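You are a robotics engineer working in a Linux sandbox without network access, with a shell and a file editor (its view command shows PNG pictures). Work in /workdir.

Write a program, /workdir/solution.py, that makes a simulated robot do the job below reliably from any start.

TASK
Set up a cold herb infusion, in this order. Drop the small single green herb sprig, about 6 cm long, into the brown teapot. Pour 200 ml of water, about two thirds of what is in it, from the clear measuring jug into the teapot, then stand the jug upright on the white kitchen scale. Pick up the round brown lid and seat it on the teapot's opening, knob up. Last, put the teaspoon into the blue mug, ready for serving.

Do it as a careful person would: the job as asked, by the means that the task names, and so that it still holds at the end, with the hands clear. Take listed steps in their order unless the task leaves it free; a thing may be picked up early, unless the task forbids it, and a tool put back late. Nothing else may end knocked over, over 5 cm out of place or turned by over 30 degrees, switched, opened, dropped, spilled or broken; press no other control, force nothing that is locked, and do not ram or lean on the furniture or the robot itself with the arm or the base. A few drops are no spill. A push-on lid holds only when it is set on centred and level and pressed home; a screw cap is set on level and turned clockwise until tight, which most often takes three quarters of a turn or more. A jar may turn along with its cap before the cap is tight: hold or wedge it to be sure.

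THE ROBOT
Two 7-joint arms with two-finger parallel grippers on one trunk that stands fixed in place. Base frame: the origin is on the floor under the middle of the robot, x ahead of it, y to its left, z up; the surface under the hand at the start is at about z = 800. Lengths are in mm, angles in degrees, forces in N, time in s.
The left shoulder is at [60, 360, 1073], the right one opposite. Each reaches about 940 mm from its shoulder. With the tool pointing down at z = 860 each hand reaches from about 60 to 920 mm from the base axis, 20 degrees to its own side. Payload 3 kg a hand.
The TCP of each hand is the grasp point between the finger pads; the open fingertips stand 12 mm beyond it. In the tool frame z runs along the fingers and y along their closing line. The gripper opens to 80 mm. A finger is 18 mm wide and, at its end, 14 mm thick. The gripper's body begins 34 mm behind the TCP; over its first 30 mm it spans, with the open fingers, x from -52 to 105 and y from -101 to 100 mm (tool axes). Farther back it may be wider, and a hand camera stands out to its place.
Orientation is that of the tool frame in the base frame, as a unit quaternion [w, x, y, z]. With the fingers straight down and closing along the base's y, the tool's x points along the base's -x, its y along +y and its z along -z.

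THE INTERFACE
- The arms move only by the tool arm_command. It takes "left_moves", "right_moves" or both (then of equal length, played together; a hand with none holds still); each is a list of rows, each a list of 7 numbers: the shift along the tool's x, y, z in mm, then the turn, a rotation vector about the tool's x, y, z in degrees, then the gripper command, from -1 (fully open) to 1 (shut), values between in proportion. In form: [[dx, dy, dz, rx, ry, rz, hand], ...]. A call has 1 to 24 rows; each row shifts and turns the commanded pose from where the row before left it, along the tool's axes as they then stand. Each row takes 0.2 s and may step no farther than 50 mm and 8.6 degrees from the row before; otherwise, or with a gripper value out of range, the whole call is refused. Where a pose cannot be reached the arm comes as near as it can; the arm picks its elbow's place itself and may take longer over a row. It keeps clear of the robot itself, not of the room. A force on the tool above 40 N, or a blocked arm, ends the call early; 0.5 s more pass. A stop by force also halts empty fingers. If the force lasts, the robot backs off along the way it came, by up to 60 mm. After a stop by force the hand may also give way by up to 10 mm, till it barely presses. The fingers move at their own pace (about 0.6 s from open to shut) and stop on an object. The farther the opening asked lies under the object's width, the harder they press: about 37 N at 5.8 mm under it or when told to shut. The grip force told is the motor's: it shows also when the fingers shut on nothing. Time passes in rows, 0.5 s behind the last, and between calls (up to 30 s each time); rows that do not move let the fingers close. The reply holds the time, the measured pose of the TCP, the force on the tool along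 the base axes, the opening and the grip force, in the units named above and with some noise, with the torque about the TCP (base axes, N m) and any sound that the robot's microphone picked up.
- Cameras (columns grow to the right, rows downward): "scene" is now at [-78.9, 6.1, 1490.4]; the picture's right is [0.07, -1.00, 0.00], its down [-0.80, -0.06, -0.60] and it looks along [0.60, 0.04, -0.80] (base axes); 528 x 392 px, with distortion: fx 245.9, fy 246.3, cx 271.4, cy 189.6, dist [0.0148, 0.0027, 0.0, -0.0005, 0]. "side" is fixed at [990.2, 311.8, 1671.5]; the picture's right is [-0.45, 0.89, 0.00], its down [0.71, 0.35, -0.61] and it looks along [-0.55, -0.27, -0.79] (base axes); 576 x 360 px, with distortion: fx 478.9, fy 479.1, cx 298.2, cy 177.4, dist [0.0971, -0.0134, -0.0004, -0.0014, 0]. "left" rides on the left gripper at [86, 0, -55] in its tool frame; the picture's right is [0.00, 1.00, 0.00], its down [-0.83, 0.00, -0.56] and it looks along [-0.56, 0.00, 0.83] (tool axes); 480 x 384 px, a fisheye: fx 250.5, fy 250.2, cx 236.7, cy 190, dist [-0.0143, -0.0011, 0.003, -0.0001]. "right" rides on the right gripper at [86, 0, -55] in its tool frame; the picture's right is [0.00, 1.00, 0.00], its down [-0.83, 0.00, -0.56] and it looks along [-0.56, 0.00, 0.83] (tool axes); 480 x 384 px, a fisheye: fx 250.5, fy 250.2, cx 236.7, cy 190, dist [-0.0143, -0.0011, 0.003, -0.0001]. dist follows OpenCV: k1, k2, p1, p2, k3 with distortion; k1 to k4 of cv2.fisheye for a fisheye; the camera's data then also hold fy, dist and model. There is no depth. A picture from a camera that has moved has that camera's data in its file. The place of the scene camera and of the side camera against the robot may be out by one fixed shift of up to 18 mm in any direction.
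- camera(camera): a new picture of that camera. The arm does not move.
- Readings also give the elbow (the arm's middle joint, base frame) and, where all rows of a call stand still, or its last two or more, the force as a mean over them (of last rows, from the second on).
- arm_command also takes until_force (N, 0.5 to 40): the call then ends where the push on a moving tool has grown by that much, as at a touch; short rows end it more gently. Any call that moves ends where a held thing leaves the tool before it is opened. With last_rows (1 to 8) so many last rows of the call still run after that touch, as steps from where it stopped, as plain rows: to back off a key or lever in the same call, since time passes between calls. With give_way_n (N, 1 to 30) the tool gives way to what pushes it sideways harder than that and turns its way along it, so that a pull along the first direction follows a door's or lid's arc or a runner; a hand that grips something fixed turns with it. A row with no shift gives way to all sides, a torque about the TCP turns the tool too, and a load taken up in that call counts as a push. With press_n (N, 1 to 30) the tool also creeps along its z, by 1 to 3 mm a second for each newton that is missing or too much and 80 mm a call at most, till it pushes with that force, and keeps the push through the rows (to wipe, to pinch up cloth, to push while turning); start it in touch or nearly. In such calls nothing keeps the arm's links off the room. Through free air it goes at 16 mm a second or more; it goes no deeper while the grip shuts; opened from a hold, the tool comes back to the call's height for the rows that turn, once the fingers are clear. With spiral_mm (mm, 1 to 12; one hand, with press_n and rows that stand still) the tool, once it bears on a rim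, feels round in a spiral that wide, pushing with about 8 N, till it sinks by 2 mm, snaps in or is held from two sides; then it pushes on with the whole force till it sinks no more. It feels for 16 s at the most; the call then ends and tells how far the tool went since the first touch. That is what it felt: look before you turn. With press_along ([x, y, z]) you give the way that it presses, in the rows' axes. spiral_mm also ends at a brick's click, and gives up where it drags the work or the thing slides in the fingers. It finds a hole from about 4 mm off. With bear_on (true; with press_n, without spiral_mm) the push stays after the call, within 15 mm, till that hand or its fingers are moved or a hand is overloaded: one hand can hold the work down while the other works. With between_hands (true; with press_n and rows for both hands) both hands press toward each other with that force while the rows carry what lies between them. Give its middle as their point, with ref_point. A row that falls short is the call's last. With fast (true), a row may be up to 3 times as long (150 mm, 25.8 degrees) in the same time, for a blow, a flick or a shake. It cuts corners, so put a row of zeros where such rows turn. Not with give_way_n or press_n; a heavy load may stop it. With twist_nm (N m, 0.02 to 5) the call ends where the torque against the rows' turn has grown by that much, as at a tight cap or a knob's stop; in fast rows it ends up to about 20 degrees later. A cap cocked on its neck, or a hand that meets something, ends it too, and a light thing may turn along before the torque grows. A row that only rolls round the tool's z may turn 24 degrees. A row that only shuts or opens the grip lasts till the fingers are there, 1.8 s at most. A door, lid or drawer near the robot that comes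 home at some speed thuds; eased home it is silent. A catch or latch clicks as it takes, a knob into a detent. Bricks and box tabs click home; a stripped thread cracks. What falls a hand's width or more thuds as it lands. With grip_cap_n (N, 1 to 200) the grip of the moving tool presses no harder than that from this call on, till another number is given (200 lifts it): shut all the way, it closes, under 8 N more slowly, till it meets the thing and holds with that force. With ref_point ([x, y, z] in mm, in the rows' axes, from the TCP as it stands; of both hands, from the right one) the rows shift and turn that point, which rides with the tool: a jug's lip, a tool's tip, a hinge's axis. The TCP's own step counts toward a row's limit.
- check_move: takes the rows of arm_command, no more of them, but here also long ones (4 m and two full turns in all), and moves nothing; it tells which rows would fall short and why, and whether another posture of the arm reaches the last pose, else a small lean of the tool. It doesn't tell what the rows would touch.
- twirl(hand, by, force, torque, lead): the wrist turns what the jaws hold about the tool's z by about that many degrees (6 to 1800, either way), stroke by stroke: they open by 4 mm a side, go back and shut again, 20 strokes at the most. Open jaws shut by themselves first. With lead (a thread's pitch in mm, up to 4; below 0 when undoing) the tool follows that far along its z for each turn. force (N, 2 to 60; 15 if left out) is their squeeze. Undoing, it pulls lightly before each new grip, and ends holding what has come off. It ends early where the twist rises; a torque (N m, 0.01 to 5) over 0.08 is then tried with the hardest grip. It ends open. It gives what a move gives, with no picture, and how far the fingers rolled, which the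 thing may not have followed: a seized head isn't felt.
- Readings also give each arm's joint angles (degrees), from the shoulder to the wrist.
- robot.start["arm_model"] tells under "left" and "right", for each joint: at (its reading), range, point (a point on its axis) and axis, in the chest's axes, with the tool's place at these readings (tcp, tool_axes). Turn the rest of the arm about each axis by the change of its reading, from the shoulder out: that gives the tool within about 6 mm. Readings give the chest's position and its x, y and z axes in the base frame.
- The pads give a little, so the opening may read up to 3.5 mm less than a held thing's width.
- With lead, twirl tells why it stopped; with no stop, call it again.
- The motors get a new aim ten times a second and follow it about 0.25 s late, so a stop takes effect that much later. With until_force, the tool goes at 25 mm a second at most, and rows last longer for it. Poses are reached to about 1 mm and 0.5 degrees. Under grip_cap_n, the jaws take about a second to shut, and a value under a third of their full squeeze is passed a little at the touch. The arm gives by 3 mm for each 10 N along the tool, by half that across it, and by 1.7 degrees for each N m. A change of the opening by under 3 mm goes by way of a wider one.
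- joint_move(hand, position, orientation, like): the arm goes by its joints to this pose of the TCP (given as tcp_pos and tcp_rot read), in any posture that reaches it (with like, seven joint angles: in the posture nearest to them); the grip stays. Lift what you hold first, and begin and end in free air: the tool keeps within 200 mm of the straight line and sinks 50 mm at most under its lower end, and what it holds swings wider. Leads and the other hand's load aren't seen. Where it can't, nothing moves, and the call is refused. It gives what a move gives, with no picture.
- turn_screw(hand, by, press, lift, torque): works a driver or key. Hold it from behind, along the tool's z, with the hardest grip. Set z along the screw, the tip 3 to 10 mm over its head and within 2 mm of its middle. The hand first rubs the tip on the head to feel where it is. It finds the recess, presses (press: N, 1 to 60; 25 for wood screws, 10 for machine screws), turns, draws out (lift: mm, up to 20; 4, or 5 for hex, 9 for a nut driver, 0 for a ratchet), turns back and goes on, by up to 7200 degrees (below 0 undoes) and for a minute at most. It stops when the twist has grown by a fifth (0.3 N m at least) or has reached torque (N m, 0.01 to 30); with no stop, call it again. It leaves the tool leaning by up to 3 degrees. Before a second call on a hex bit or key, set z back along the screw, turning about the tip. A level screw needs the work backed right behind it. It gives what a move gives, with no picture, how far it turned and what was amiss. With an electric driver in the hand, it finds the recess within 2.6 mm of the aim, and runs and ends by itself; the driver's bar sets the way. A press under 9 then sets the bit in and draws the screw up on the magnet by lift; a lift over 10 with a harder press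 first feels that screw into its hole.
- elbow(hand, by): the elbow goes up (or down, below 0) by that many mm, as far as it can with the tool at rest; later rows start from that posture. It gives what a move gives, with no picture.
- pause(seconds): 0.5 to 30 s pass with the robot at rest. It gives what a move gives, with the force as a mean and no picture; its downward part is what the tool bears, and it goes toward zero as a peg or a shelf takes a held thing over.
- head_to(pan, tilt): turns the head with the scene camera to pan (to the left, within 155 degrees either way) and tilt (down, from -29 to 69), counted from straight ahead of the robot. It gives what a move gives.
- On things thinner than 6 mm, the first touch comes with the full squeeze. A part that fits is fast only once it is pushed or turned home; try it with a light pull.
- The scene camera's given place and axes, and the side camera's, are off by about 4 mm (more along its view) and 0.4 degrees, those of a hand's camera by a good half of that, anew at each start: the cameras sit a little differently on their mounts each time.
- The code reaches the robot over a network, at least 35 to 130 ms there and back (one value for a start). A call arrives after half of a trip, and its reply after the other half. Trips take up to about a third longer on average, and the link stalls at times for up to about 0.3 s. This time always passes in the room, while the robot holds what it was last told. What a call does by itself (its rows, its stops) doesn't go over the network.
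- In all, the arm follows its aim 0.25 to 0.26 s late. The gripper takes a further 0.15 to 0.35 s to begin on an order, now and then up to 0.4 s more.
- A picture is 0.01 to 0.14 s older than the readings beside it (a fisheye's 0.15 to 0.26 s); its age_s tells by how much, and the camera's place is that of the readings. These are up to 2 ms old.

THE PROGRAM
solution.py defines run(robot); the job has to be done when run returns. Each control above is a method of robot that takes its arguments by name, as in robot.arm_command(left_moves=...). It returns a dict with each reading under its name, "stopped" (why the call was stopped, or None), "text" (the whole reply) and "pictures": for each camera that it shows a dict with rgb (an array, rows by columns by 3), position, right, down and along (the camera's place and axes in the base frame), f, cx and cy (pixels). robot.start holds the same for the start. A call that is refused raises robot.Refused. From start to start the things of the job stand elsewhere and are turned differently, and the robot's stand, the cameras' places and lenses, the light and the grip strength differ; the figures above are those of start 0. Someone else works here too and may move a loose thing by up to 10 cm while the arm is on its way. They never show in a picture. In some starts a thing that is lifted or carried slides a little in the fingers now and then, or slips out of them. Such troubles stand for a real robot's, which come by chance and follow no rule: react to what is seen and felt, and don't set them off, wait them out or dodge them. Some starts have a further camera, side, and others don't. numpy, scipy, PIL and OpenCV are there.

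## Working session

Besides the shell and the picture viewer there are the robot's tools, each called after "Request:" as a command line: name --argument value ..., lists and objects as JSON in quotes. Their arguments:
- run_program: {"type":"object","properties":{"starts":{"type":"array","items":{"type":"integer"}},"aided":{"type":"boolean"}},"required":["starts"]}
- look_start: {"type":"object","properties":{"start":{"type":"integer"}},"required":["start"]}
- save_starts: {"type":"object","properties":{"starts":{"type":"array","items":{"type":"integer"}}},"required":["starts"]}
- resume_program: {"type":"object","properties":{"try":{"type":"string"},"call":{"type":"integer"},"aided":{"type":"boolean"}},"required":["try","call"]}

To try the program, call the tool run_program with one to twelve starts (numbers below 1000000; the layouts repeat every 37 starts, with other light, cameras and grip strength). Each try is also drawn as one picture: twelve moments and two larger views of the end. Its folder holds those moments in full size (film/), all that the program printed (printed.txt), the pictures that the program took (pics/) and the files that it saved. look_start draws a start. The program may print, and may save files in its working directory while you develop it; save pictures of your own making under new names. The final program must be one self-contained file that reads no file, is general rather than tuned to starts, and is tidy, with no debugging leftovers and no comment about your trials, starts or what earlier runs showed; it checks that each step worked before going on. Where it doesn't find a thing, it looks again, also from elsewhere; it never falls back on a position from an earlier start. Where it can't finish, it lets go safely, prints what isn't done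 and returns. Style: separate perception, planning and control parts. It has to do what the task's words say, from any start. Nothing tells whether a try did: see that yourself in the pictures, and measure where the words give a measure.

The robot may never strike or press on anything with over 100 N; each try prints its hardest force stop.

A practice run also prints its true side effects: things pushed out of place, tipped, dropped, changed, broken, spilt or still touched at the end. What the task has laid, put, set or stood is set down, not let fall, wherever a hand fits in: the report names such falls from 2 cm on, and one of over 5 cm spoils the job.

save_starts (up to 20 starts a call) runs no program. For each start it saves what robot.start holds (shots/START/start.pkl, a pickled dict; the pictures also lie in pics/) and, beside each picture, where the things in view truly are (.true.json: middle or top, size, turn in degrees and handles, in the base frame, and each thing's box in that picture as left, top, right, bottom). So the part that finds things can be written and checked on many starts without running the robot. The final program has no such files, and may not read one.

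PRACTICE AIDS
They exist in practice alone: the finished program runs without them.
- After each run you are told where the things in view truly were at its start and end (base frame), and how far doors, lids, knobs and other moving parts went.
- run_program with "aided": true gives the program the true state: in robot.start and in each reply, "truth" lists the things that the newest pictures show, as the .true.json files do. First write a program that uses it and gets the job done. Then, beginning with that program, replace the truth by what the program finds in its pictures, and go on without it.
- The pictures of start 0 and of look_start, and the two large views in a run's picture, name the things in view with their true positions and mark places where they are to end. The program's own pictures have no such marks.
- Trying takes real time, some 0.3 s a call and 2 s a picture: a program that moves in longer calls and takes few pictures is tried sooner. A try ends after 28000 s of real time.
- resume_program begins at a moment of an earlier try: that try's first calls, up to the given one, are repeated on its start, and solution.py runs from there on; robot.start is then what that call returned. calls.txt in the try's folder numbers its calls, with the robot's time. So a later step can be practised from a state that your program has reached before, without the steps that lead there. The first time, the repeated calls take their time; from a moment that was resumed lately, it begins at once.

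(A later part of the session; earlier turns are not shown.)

Request:
run_program --starts '[8,34,45,57]' --aided true

```text
start 8: the program ran to its end; ended at 19 s after 22 calls; force stops 0; side effects: none; picture: runs/015_start8/film.png
truly, at the start (base frame, mm): marjoram sprig middle [481.0, 94.0, 806.0], turned 171.0 degrees; teapot middle [696.0, -50.0, 859.0], turned 0.0 degrees; measuring jug middle [648.0, 169.0, 872.0], turned -1.0 degrees; kitchen scale pan top [578.0, 350.0, 818.0], turned -90.0 degrees; teapot lid middle [492.0, -52.0, 820.0], turned -68.0 degrees; teaspoon middle [519.0, -235.0, 807.0], turned 60.0 degrees; mug middle [619.0, -384.0, 847.0], turned 91.0 degrees; lemon sign middle [844.0, 210.0, 928.0], turned -84.0 degrees; bottle cap middle [757.0, 355.0, 913.0], turned 3.0 degrees; rose jar clasp middle [804.0, 112.0, 910.0], turned to 9.0 degrees (shut 184.0, open 9.0); bottle cap middle [803.0, 299.0, 913.0], turned 162.0 degrees; rose sign middle [883.0, 123.0, 929.0], turned -90.0 degrees; kitchen scale tare button middle [474.0, 295.0, 819.0], slid to -0.0 (shut 0.0, open 2.0); bottle cap middle [797.0, 341.0, 894.0], turned 108.0 degrees; dropper cap middle [755.0, 397.0, 875.0], turned -117.0 degrees; kitchen scale middle [560.0, 350.0, 809.0], turned -90.0 degrees
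truly, at the end (base frame, mm): marjoram sprig middle [481.0, 94.0, 806.0], turned 171.0 degrees; teapot middle [696.0, -50.0, 859.0], turned 0.0 degrees; measuring jug middle [648.0, 169.0, 872.0], turned -1.0 degrees; kitchen scale pan top [578.0, 350.0, 818.0], turned -90.0 degrees; teapot lid middle [492.0, -52.0, 820.0], turned -68.0 degrees; teaspoon middle [519.0, -235.0, 807.0], turned 60.0 degrees; mug middle [619.0, -384.0, 847.0], turned 91.0 degrees; bottle cap middle [757.0, 355.0, 913.0], turned 3.0 degrees; kitchen scale middle [560.0, 350.0, 809.0], turned -90.0 degrees; kitchen scale tare button middle [474.0, 295.0, 819.0], slid to -0.0 (shut 0.0, open 2.0); dropper cap middle [755.0, 397.0, 875.0], turned -117.0 degrees; flour scoop middle [610.0, -505.0, 821.0], turned 174.0 degrees; dropper cap middle [783.0, 423.0, 875.0], turned -134.0 degrees; dropper cap middle [795.0, 380.0, 875.0], turned 73.0 degrees; bottle cap middle [797.0, 341.0, 894.0], turned 108.0 degrees; bottle cap middle [803.0, 299.0, 913.0], turned 162.0 degrees
truly, parts that move: rose jar clasp turns from 184 (shut) to 9 (open) degrees: 9 at the start, 9 to 9 on the way, 9 at the end; kitchen scale tare button slides from 0 (shut) to 2 (open) mm: -0 at the start, -0 to -0 on the way, -0 at the end; bottle stopper turns from 0 (shut) to 115 (open) degrees: 0 at the start, 0 to 0 on the way, 0 at the end; wire lever turns from 34 (shut) to 0 (open) degrees: 0 at the start, 0 to 0 on the way, 0 at the end

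start 34: the program ran to its end; ended at 19 s after 22 calls; force stops 0; side effects: none; picture: runs/015_start34/film.png
truly, at the start (base frame, mm): marjoram sprig middle [472.0, 259.0, 806.0], turned 155.0 degrees; teapot middle [696.0, 0.0, 859.0], turned 0.0 degrees; measuring jug middle [665.0, 193.0, 872.0], turned 38.0 degrees; kitchen scale pan top [578.0, 400.0, 818.0], turned -90.0 degrees; teapot lid middle [456.0, 167.0, 820.0], turned -85.0 degrees; teaspoon middle [475.0, -283.0, 807.0], turned 40.0 degrees; mug middle [680.0, -307.0, 847.0], turned -24.0 degrees; bottle cap middle [757.0, 405.0, 913.0], turned 3.0 degrees; lemon sign middle [844.0, 260.0, 928.0], turned -84.0 degrees; bottle cap middle [803.0, 349.0, 913.0], turned 162.0 degrees; kitchen scale tare button middle [474.0, 345.0, 819.0], slid to -0.0 (shut 0.0, open 2.0); rose jar clasp middle [804.0, 162.0, 910.0], turned to 9.0 degrees (shut 184.0, open 9.0); dropper cap middle [755.0, 447.0, 875.0], turned -117.0 degrees; kitchen scale middle [560.0, 400.0, 809.0], turned -90.0 degrees; bottle cap middle [797.0, 391.0, 894.0], turned 108.0 degrees; dropper cap middle [795.0, 430.0, 875.0], turned 73.0 degrees
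truly, at the end (base frame, mm): marjoram sprig middle [472.0, 259.0, 806.0], turned 155.0 degrees; teapot middle [696.0, 0.0, 859.0], turned 0.0 degrees; measuring jug middle [665.0, 193.0, 872.0], turned 38.0 degrees; kitchen scale pan top [578.0, 400.0, 818.0], turned -90.0 degrees; teapot lid middle [456.0, 167.0, 820.0], turned -85.0 degrees; teaspoon middle [475.0, -283.0, 807.0], turned 40.0 degrees; mug middle [680.0, -307.0, 847.0], turned -24.0 degrees; kitchen scale tare button middle [474.0, 345.0, 819.0], slid to -0.0 (shut 0.0, open 2.0); bottle cap middle [757.0, 405.0, 913.0], turned 3.0 degrees; kitchen scale middle [560.0, 400.0, 809.0], turned -90.0 degrees; dropper cap middle [755.0, 447.0, 875.0], turned -117.0 degrees; flour scoop middle [610.0, -455.0, 821.0], turned 174.0 degrees; dropper cap middle [783.0, 473.0, 875.0], turned -134.0 degrees; bottle cap middle [803.0, 349.0, 913.0], turned 162.0 degrees; dropper cap middle [795.0, 430.0, 875.0], turned 73.0 degrees; bottle cap middle [797.0, 391.0, 894.0], turned 108.0 degrees
truly, parts that move: kitchen scale tare button slides from 0 (shut) to 2 (open) mm: -0 at the start, -0 to -0 on the way, -0 at the end; rose jar clasp turns from 184 (shut) to 9 (open) degrees: 9 at the start, 9 to 9 on the way, 9 at the end

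start 45: the program ran to its end; ended at 18 s after 22 calls; force stops 0; side effects: none; picture: runs/015_start45/film.png
truly, at the start (base frame, mm): marjoram sprig middle [481.0, 94.0, 806.0], turned 171.0 degrees; teapot middle [696.0, -50.0, 859.0], turned 0.0 degrees; measuring jug middle [648.0, 169.0, 872.0], turned -1.0 degrees; kitchen scale pan top [578.0, 350.0, 818.0], turned -90.0 degrees; teapot lid middle [492.0, -52.0, 820.0], turned -68.0 degrees; teaspoon middle [519.0, -235.0, 807.0], turned 60.0 degrees; mug middle [618.0, -384.0, 847.0], turned 91.0 degrees; kitchen scale tare button middle [474.0, 295.0, 819.0], slid to -0.0 (shut 0.0, open 2.0); lemon sign middle [844.0, 210.0, 928.0], turned -84.0 degrees; rose jar clasp middle [804.0, 112.0, 910.0], turned to 9.0 degrees (shut 184.0, open 9.0)
truly, at the end (base frame, mm): marjoram sprig middle [481.0, 94.0, 806.0], turned 171.0 degrees; teapot middle [696.0, -50.0, 859.0], turned 0.0 degrees; measuring jug middle [648.0, 169.0, 872.0], turned -1.0 degrees; kitchen scale pan top [578.0, 350.0, 818.0], turned -90.0 degrees; teapot lid middle [492.0, -52.0, 820.0], turned -68.0 degrees; teaspoon middle [519.0, -235.0, 807.0], turned 60.0 degrees; mug middle [618.0, -384.0, 847.0], turned 91.0 degrees; bottle cap middle [757.0, 355.0, 913.0], turned 3.0 degrees; kitchen scale middle [560.0, 350.0, 809.0], turned -90.0 degrees; kitchen scale tare button middle [474.0, 295.0, 819.0], slid to -0.0 (shut 0.0, open 2.0); dropper cap middle [755.0, 397.0, 875.0], turned -117.0 degrees; flour scoop middle [610.0, -505.0, 821.0], turned 174.0 degrees; dropper cap middle [783.0, 422.0, 875.0], turned -134.0 degrees; dropper cap middle [795.0, 380.0, 875.0], turned 73.0 degrees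; bottle cap middle [797.0, 341.0, 894.0], turned 108.0 degrees; bottle cap middle [803.0, 299.0, 913.0], turned 162.0 degrees
truly, parts that move: kitchen scale tare button slides from 0 (shut) to 2 (open) mm: -0 at the start, -0 to -0 on the way, -0 at the end; rose jar clasp turns from 184 (shut) to 9 (open) degrees: 9 at the start, 9 to 9 on the way, 9 at the end; bottle stopper turns from 0 (shut) to 115 (open) degrees: 0 at the start, 0 to 0 on the way, 0 at the end; wire lever turns from 34 (shut) to 0 (open) degrees: 0 at the start, 0 to 0 on the way, 0 at the end

start 57: the program ran to its end; ended at 20 s after 22 calls; force stops 0; side effects: none; picture: runs/015_start57/film.png
truly, at the start (base frame, mm): marjoram sprig middle [433.0, 101.0, 806.0], turned 54.0 degrees; teapot middle [646.0, -50.0, 859.0], turned 0.0 degrees; measuring jug middle [625.0, 146.0, 872.0], turned 168.0 degrees; kitchen scale pan top [528.0, 350.0, 818.0], turned -90.0 degrees; teapot lid middle [434.0, -44.0, 820.0], turned -92.0 degrees; teaspoon middle [407.0, -337.0, 807.0], turned 67.0 degrees; mug middle [527.0, -307.0, 847.0], turned -171.0 degrees; lemon sign middle [794.0, 210.0, 928.0], turned -84.0 degrees; bottle cap middle [707.0, 355.0, 913.0], turned 3.0 degrees; bottle cap middle [753.0, 299.0, 913.0], turned 162.0 degrees; rose jar clasp middle [754.0, 112.0, 910.0], turned to 9.0 degrees (shut 184.0, open 9.0); dropper cap middle [705.0, 397.0, 875.0], turned -117.0 degrees; bottle cap middle [747.0, 341.0, 894.0], turned 108.0 degrees; kitchen scale tare button middle [424.0, 295.0, 819.0], slid to -0.0 (shut 0.0, open 2.0); ramekin middle [760.0, -300.0, 823.0], turned -90.0 degrees; bottle cap middle [900.0, -370.0, 906.0], turned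 -90.0 degrees
truly, at the end (base frame, mm): marjoram sprig middle [433.0, 101.0, 806.0], turned 54.0 degrees; teapot middle [646.0, -50.0, 859.0], turned 0.0 degrees; measuring jug middle [625.0, 146.0, 872.0], turned 168.0 degrees; kitchen scale pan top [528.0, 350.0, 818.0], turned -90.0 degrees; teapot lid middle [434.0, -44.0, 820.0], turned -92.0 degrees; teaspoon middle [407.0, -337.0, 807.0], turned 67.0 degrees; mug middle [527.0, -307.0, 847.0], turned -171.0 degrees; bottle cap middle [707.0, 355.0, 913.0], turned 3.0 degrees; dropper cap middle [705.0, 397.0, 875.0], turned -117.0 degrees; dropper cap middle [733.0, 422.0, 875.0], turned -134.0 degrees; kitchen scale middle [510.0, 350.0, 809.0], turned -90.0 degrees; dropper cap middle [745.0, 380.0, 875.0], turned 73.0 degrees; bottle cap middle [753.0, 299.0, 913.0], turned 162.0 degrees; bottle cap middle [747.0, 341.0, 894.0], turned 108.0 degrees; flour scoop middle [560.0, -505.0, 821.0], turned 174.0 degrees; kitchen scale tare button middle [424.0, 295.0, 819.0], slid to -0.0 (shut 0.0, open 2.0)
truly, parts that move: rose jar clasp turns from 184 (shut) to 9 (open) degrees: 9 at the start, 9 to 9 on the way, 9 at the end; kitchen scale tare button slides from 0 (shut) to 2 (open) mm: -0 at the start, -0 to -0 on the way, -0 at the end; bottle stopper turns from 0 (shut) to 115 (open) degrees: 0 at the start, 0 to 0 on the way, 0 at the end; wire lever turns from 34 (shut) to 0 (open) degrees: 0 at the start, 0 to 0 on the way, 0 at the end
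```

```bash
cd /workdir/dev; ls -la . src; cat build.sh exp.sh; wc -l src/*
```

```text
.:
total 3640
drwxr-xr-x 3 agent agent    4096 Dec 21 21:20 .
drwxr-xr-x 8 agent agent    4096 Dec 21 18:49 ..
-rw-r--r-- 1 agent agent    1357 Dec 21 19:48 aided_stub.py
-rwxr-xr-x 1 agent agent     429 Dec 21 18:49 build.sh
-rw-r--r-- 1 agent agent    1381 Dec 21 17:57 cam.py
-rw-r--r-- 1 agent agent     323 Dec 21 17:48 common.py
-rw-r--r-- 1 agent agent     174 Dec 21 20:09 data.py
-rw-r--r-- 1 agent agent    2011 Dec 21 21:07 ds.py
-rw-r--r-- 1 agent agent     858 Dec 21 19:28 e1.py
-rw-r--r-- 1 agent agent     320 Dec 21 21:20 e2.py
-rwxr-xr-x 1 agent agent     227 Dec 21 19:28 exp.sh
-rw-r--r-- 1 agent agent     638 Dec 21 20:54 f1.py
-rw-r--r-- 1 agent agent    1092 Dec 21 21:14 f10.py
-rw-r--r-- 1 agent agent    1695 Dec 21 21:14 f11.py
-rw-r--r-- 1 agent agent    1532 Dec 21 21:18 f12.py
-rw-r--r-- 1 agent agent     382 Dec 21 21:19 f13.py
-rw-r--r-- 1 agent agent     779 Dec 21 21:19 f14.py
-rw-r--r-- 1 agent agent    1858 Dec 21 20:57 f2.py
-rw-r--r-- 1 agent agent     843 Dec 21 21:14 f3.py
-rw-r--r-- 1 agent agent     431 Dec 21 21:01 f4.py
-rw-r--r-- 1 agent agent    1461 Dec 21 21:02 f5.py
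-rw-r--r-- 1 agent agent    1137 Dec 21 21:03 f6.py
-rw-r--r-- 1 agent agent     675 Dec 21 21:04 f7.py
-rw-r--r-- 1 agent agent     715 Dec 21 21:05 f8.py
-rw-r--r-- 1 agent agent     549 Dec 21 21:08 f9.py
-rw-r--r-- 1 agent agent    2171 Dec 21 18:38 kin0.py
-rw-r--r-- 1 agent agent    2248 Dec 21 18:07 lib0.py
-rw-r--r-- 1 agent agent    2442 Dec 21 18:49 logger.py
-rw-r--r-- 1 agent agent    2581 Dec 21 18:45 plan_test.py
-rw-r--r-- 1 agent agent     802 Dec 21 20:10 pt.py
-rw-r--r-- 1 agent agent     774 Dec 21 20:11 pt2.py
-rw-r--r-- 1 agent agent     663 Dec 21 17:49 sheet.py
-rw-r--r-- 1 agent agent    1236 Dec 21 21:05 slip.py
-rw-r--r-- 1 agent agent    1184 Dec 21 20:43 sp.py
drwxr-xr-x 2 agent agent    4096 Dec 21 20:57 src
-rw-r--r-- 1 agent agent     597 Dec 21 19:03 tr.py
-rw-r--r-- 1 agent agent 2816324 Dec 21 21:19 v.png
-rw-r--r-- 1 agent agent  756867 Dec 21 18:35 v2.png

src:
total 84
drwxr-xr-x 2 agent agent  4096 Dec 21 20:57 .
drwxr-xr-x 3 agent agent  4096 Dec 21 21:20 ..
-rw-r--r-- 1 agent agent  5520 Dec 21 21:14 a_geometry.py
-rw-r--r-- 1 agent agent 24063 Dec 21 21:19 b_perception.py
-rw-r--r-- 1 agent agent 20557 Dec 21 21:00 c_planning.py
-rw-r--r-- 1 agent agent 19700 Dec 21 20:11 d_control.py
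#!/bin/bash
cd /workdir/dev
case $1 in
 aided) cat src/a_geometry.py aided_stub.py src/c_planning.py src/d_control.py logger.py > ../solution.py;;
 dev) cat src/a_geometry.py src/b_perception.py src/c_planning.py src/d_control.py logger.py > ../solution.py;;
 final) cat src/a_geometry.py src/b_perception.py src/c_planning.py src/d_control.py > ../solution.py;;
esac
python3 -m py_compile ../solution.py && wc -l ../solution.py
#!/bin/bash
# exp.sh file : aided build with run() replaced by the file
cd /workdir/dev
cat src/a_geometry.py aided_stub.py src/c_planning.py src/d_control.py $1 logger.py > ../solution.py; python3 -m py_compile ../solution.py
  133 src/a_geometry.py
  452 src/b_perception.py
  387 src/c_planning.py
  450 src/d_control.py
 1422 total
```

```bash
cd /workdir/dev; cat src/a_geometry.py
```

```text
"""Sets up a cold herb infusion: sprig, water, lid, spoon.

The file has four parts: geometry (poses and the shapes of the things), perception (finding the
things in the hand cameras' pictures), planning (grasps and paths that are in reach and clear) and
control (moving the arms and checking each step). Lengths are in mm, angles in degrees.
"""
from collections import namedtuple
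from itertools import product

import cv2
import numpy as np
from scipy import ndimage, optimize
from scipy.spatial.transform import Rotation

# ======================================================================================
# Geometry
# ======================================================================================

TABLE_Z = 800.0
X, Y, Z = np.eye(3)
DOWN = np.diag([-1.0, 1.0, -1.0])       # tool axes with the fingers pointing straight down
HAND_CAMERA = np.array([86.0, 0.0, -55.0])
FINGERTIP = 12.0

# Shapes of the things; heights count from the surface that they stand on.
POT_HEIGHT, POT_MOUTH = 119.0, 39.0
JUG_HEIGHT, JUG_RIM, JUG_FOOT, JUG_WALL_SLOPE = 145.0, 58.5, 48.0, 4.0
JUG_WATER_LEVEL = 43.0
JUG_LIP = np.array([-72.0, 0.0, 142.0])  # jug axes: x towards the handle, z up
LID_RADIUS, LID_EDGE_HEIGHT, LID_HEIGHT, KNOB_WIDTH = 42.5, 12.0, 40.0, 18.0
LID_SEAT_HEIGHT = 109.5                  # of the lid's underside when it sits on the teapot
MUG_HEIGHT, MUG_RADIUS, MUG_FLOOR = 95.0, 39.0, 6.0
SCALE_HEIGHT = 18.0
SPRIG_LENGTH, SPRIG_WIDTH = 61.0, 29.0
SPOON_TIP = 70.0                         # from the spoon's middle to either end
# Along the spoon: distance from its middle, half width and height.
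SPOON_PROFILE = np.array([(-68, 2.5, 2.5), (-62, 4.3, 2), (-50, 4, 2), (-30, 3.3, 5), (0, 2.2, 10), (20, 2, 13),
                          (25, 5, 12), (31, 10.5, 11), (40, 14, 10), (50, 14.3, 9), (60, 11.5, 8), (67, 6.5, 7),
                          (70, 1, 6.5)])

# Each thing as upright cylinders: (offset along its yaw, offset across, radius, height).
BULK = {
    "teapot": [(0, 0, 70, 85), (0, 0, 60, 108), (0, 0, 47, 119), (-78, 0, 18, 70),
               (-100, 0, 14, 100), (-119, 0, 11, 119), (80, 0, 11, 102), (98, 0, 11, 102),
               (113, 0, 11, 92)],
    "jug": [(0, 0, 60, 145), (-58, 0, 15, 145), (70, 0, 13, 139), (88, 0, 14, 136)],
    "lid": [(0, 0, 43, 22), (0, 0, 11, 40)],
    "mug": [(0, 0, 39, 95), (48, 0, 10, 88), (66, 0, 11, 82)],
    "scale": [(a, b, 52, 19) for a in (-65, 0, 65) for b in (-40, 40)],
    "sprig": [(-15, 0, 16, 12), (15, 0, 16, 12)],
    "spoon": [(a, 0, 9, 14) for a in range(-64, 30, 15)] + [(38, 0, 16, 12), (55, 0, 16, 12)],
}


class Thing(namedtuple("Thing", "x y yaw z", defaults=(0.0, TABLE_Z))):
    """Where a thing stands. The yaw points to the handle (teapot, jug, mug), to the bowl (spoon),
    along the stem (sprig) or away from the display (scale)."""

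    def point(self, local):
        """Base-frame position of points given in the thing's own axes."""
        return np.asarray(local, float) @ turn(Z, self.yaw).T + [self.x, self.y, self.z]

    def distance_to(self, other):
        return float(np.hypot(self.x - other.x, self.y - other.y))


# How a hand holds a thing: the tool's place and axes in the thing's own axes.
Hold = namedtuple("Hold", "place axes")


def turn(axis, degrees):
    return Rotation.from_rotvec(np.radians(degrees) * np.asarray(axis, float)).as_matrix()


def heading(degrees):
    """Horizontal unit vector(s) at the given azimuth."""
    angle = np.radians(degrees)
    return np.stack([np.cos(angle), np.sin(angle), np.zeros_like(angle)], -1)


def grid_points(xs, ys, zs):
    return np.array(list(product(xs, ys, zs)), float)


def wrap(degrees):
    return (degrees + 180.0) % 360.0 - 180.0


# A pose is a vector of 7: the TCP's position, a spin about the vertical that is not wrapped (so that
# a path knows which way round the wrist goes) and a lean from straight down as a rotation vector.
# Poses are interpolated linearly.

def make_pose(position, spin, axes=None):
    if axes is None:
        return np.array([*position, spin, 0.0, 0.0, 0.0])
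    lean = Rotation.from_matrix(turn(Z, -spin) @ axes @ DOWN).as_rotvec(degrees=True)
    return np.array([*position, spin, *lean])


def tool_axes(poses):
    flat = np.reshape(poses, (-1, 7))
    rotation = (Rotation.from_euler("z", flat[:, 3:4], degrees=True)
                * Rotation.from_rotvec(flat[:, 4:], degrees=True))
    return (rotation.as_matrix() @ DOWN).reshape(*np.shape(poses)[:-1], 3, 3)


def spin_of(axes, near):
    """The spin, within half a turn of near, that leaves the least lean for these tool axes."""
    spin = np.degrees(np.arctan2(-axes[1, 0] - axes[0, 1], axes[1, 1] - axes[0, 0]))
    return near + wrap(spin - near)


def shifted(pose, shift):
    return pose + np.r_[shift, np.zeros(4)]


def at_height(pose, z):
    return shifted(pose, (z - pose[2]) * Z)


def subdivide(paths, step, turn_step):
    """Poses along paths (..., keys, 7) at most step and turn_step apart, without the first key."""
    parts = []
    for k in range(paths.shape[-2] - 1):
        start = paths[..., k:k + 1, :]
        change = paths[..., k + 1:k + 2, :] - start
        shift = np.linalg.norm(change[..., :3], axis=-1).max()
        swing = (np.abs(change[..., 3]) + np.linalg.norm(change[..., 4:], axis=-1)).max()
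        count = int(max(1, np.ceil(shift / step), np.ceil(swing / turn_step)))
        parts.append(start + change * (np.arange(1, count + 1) / count)[:, None])
    return np.concatenate(parts, axis=-2)
```

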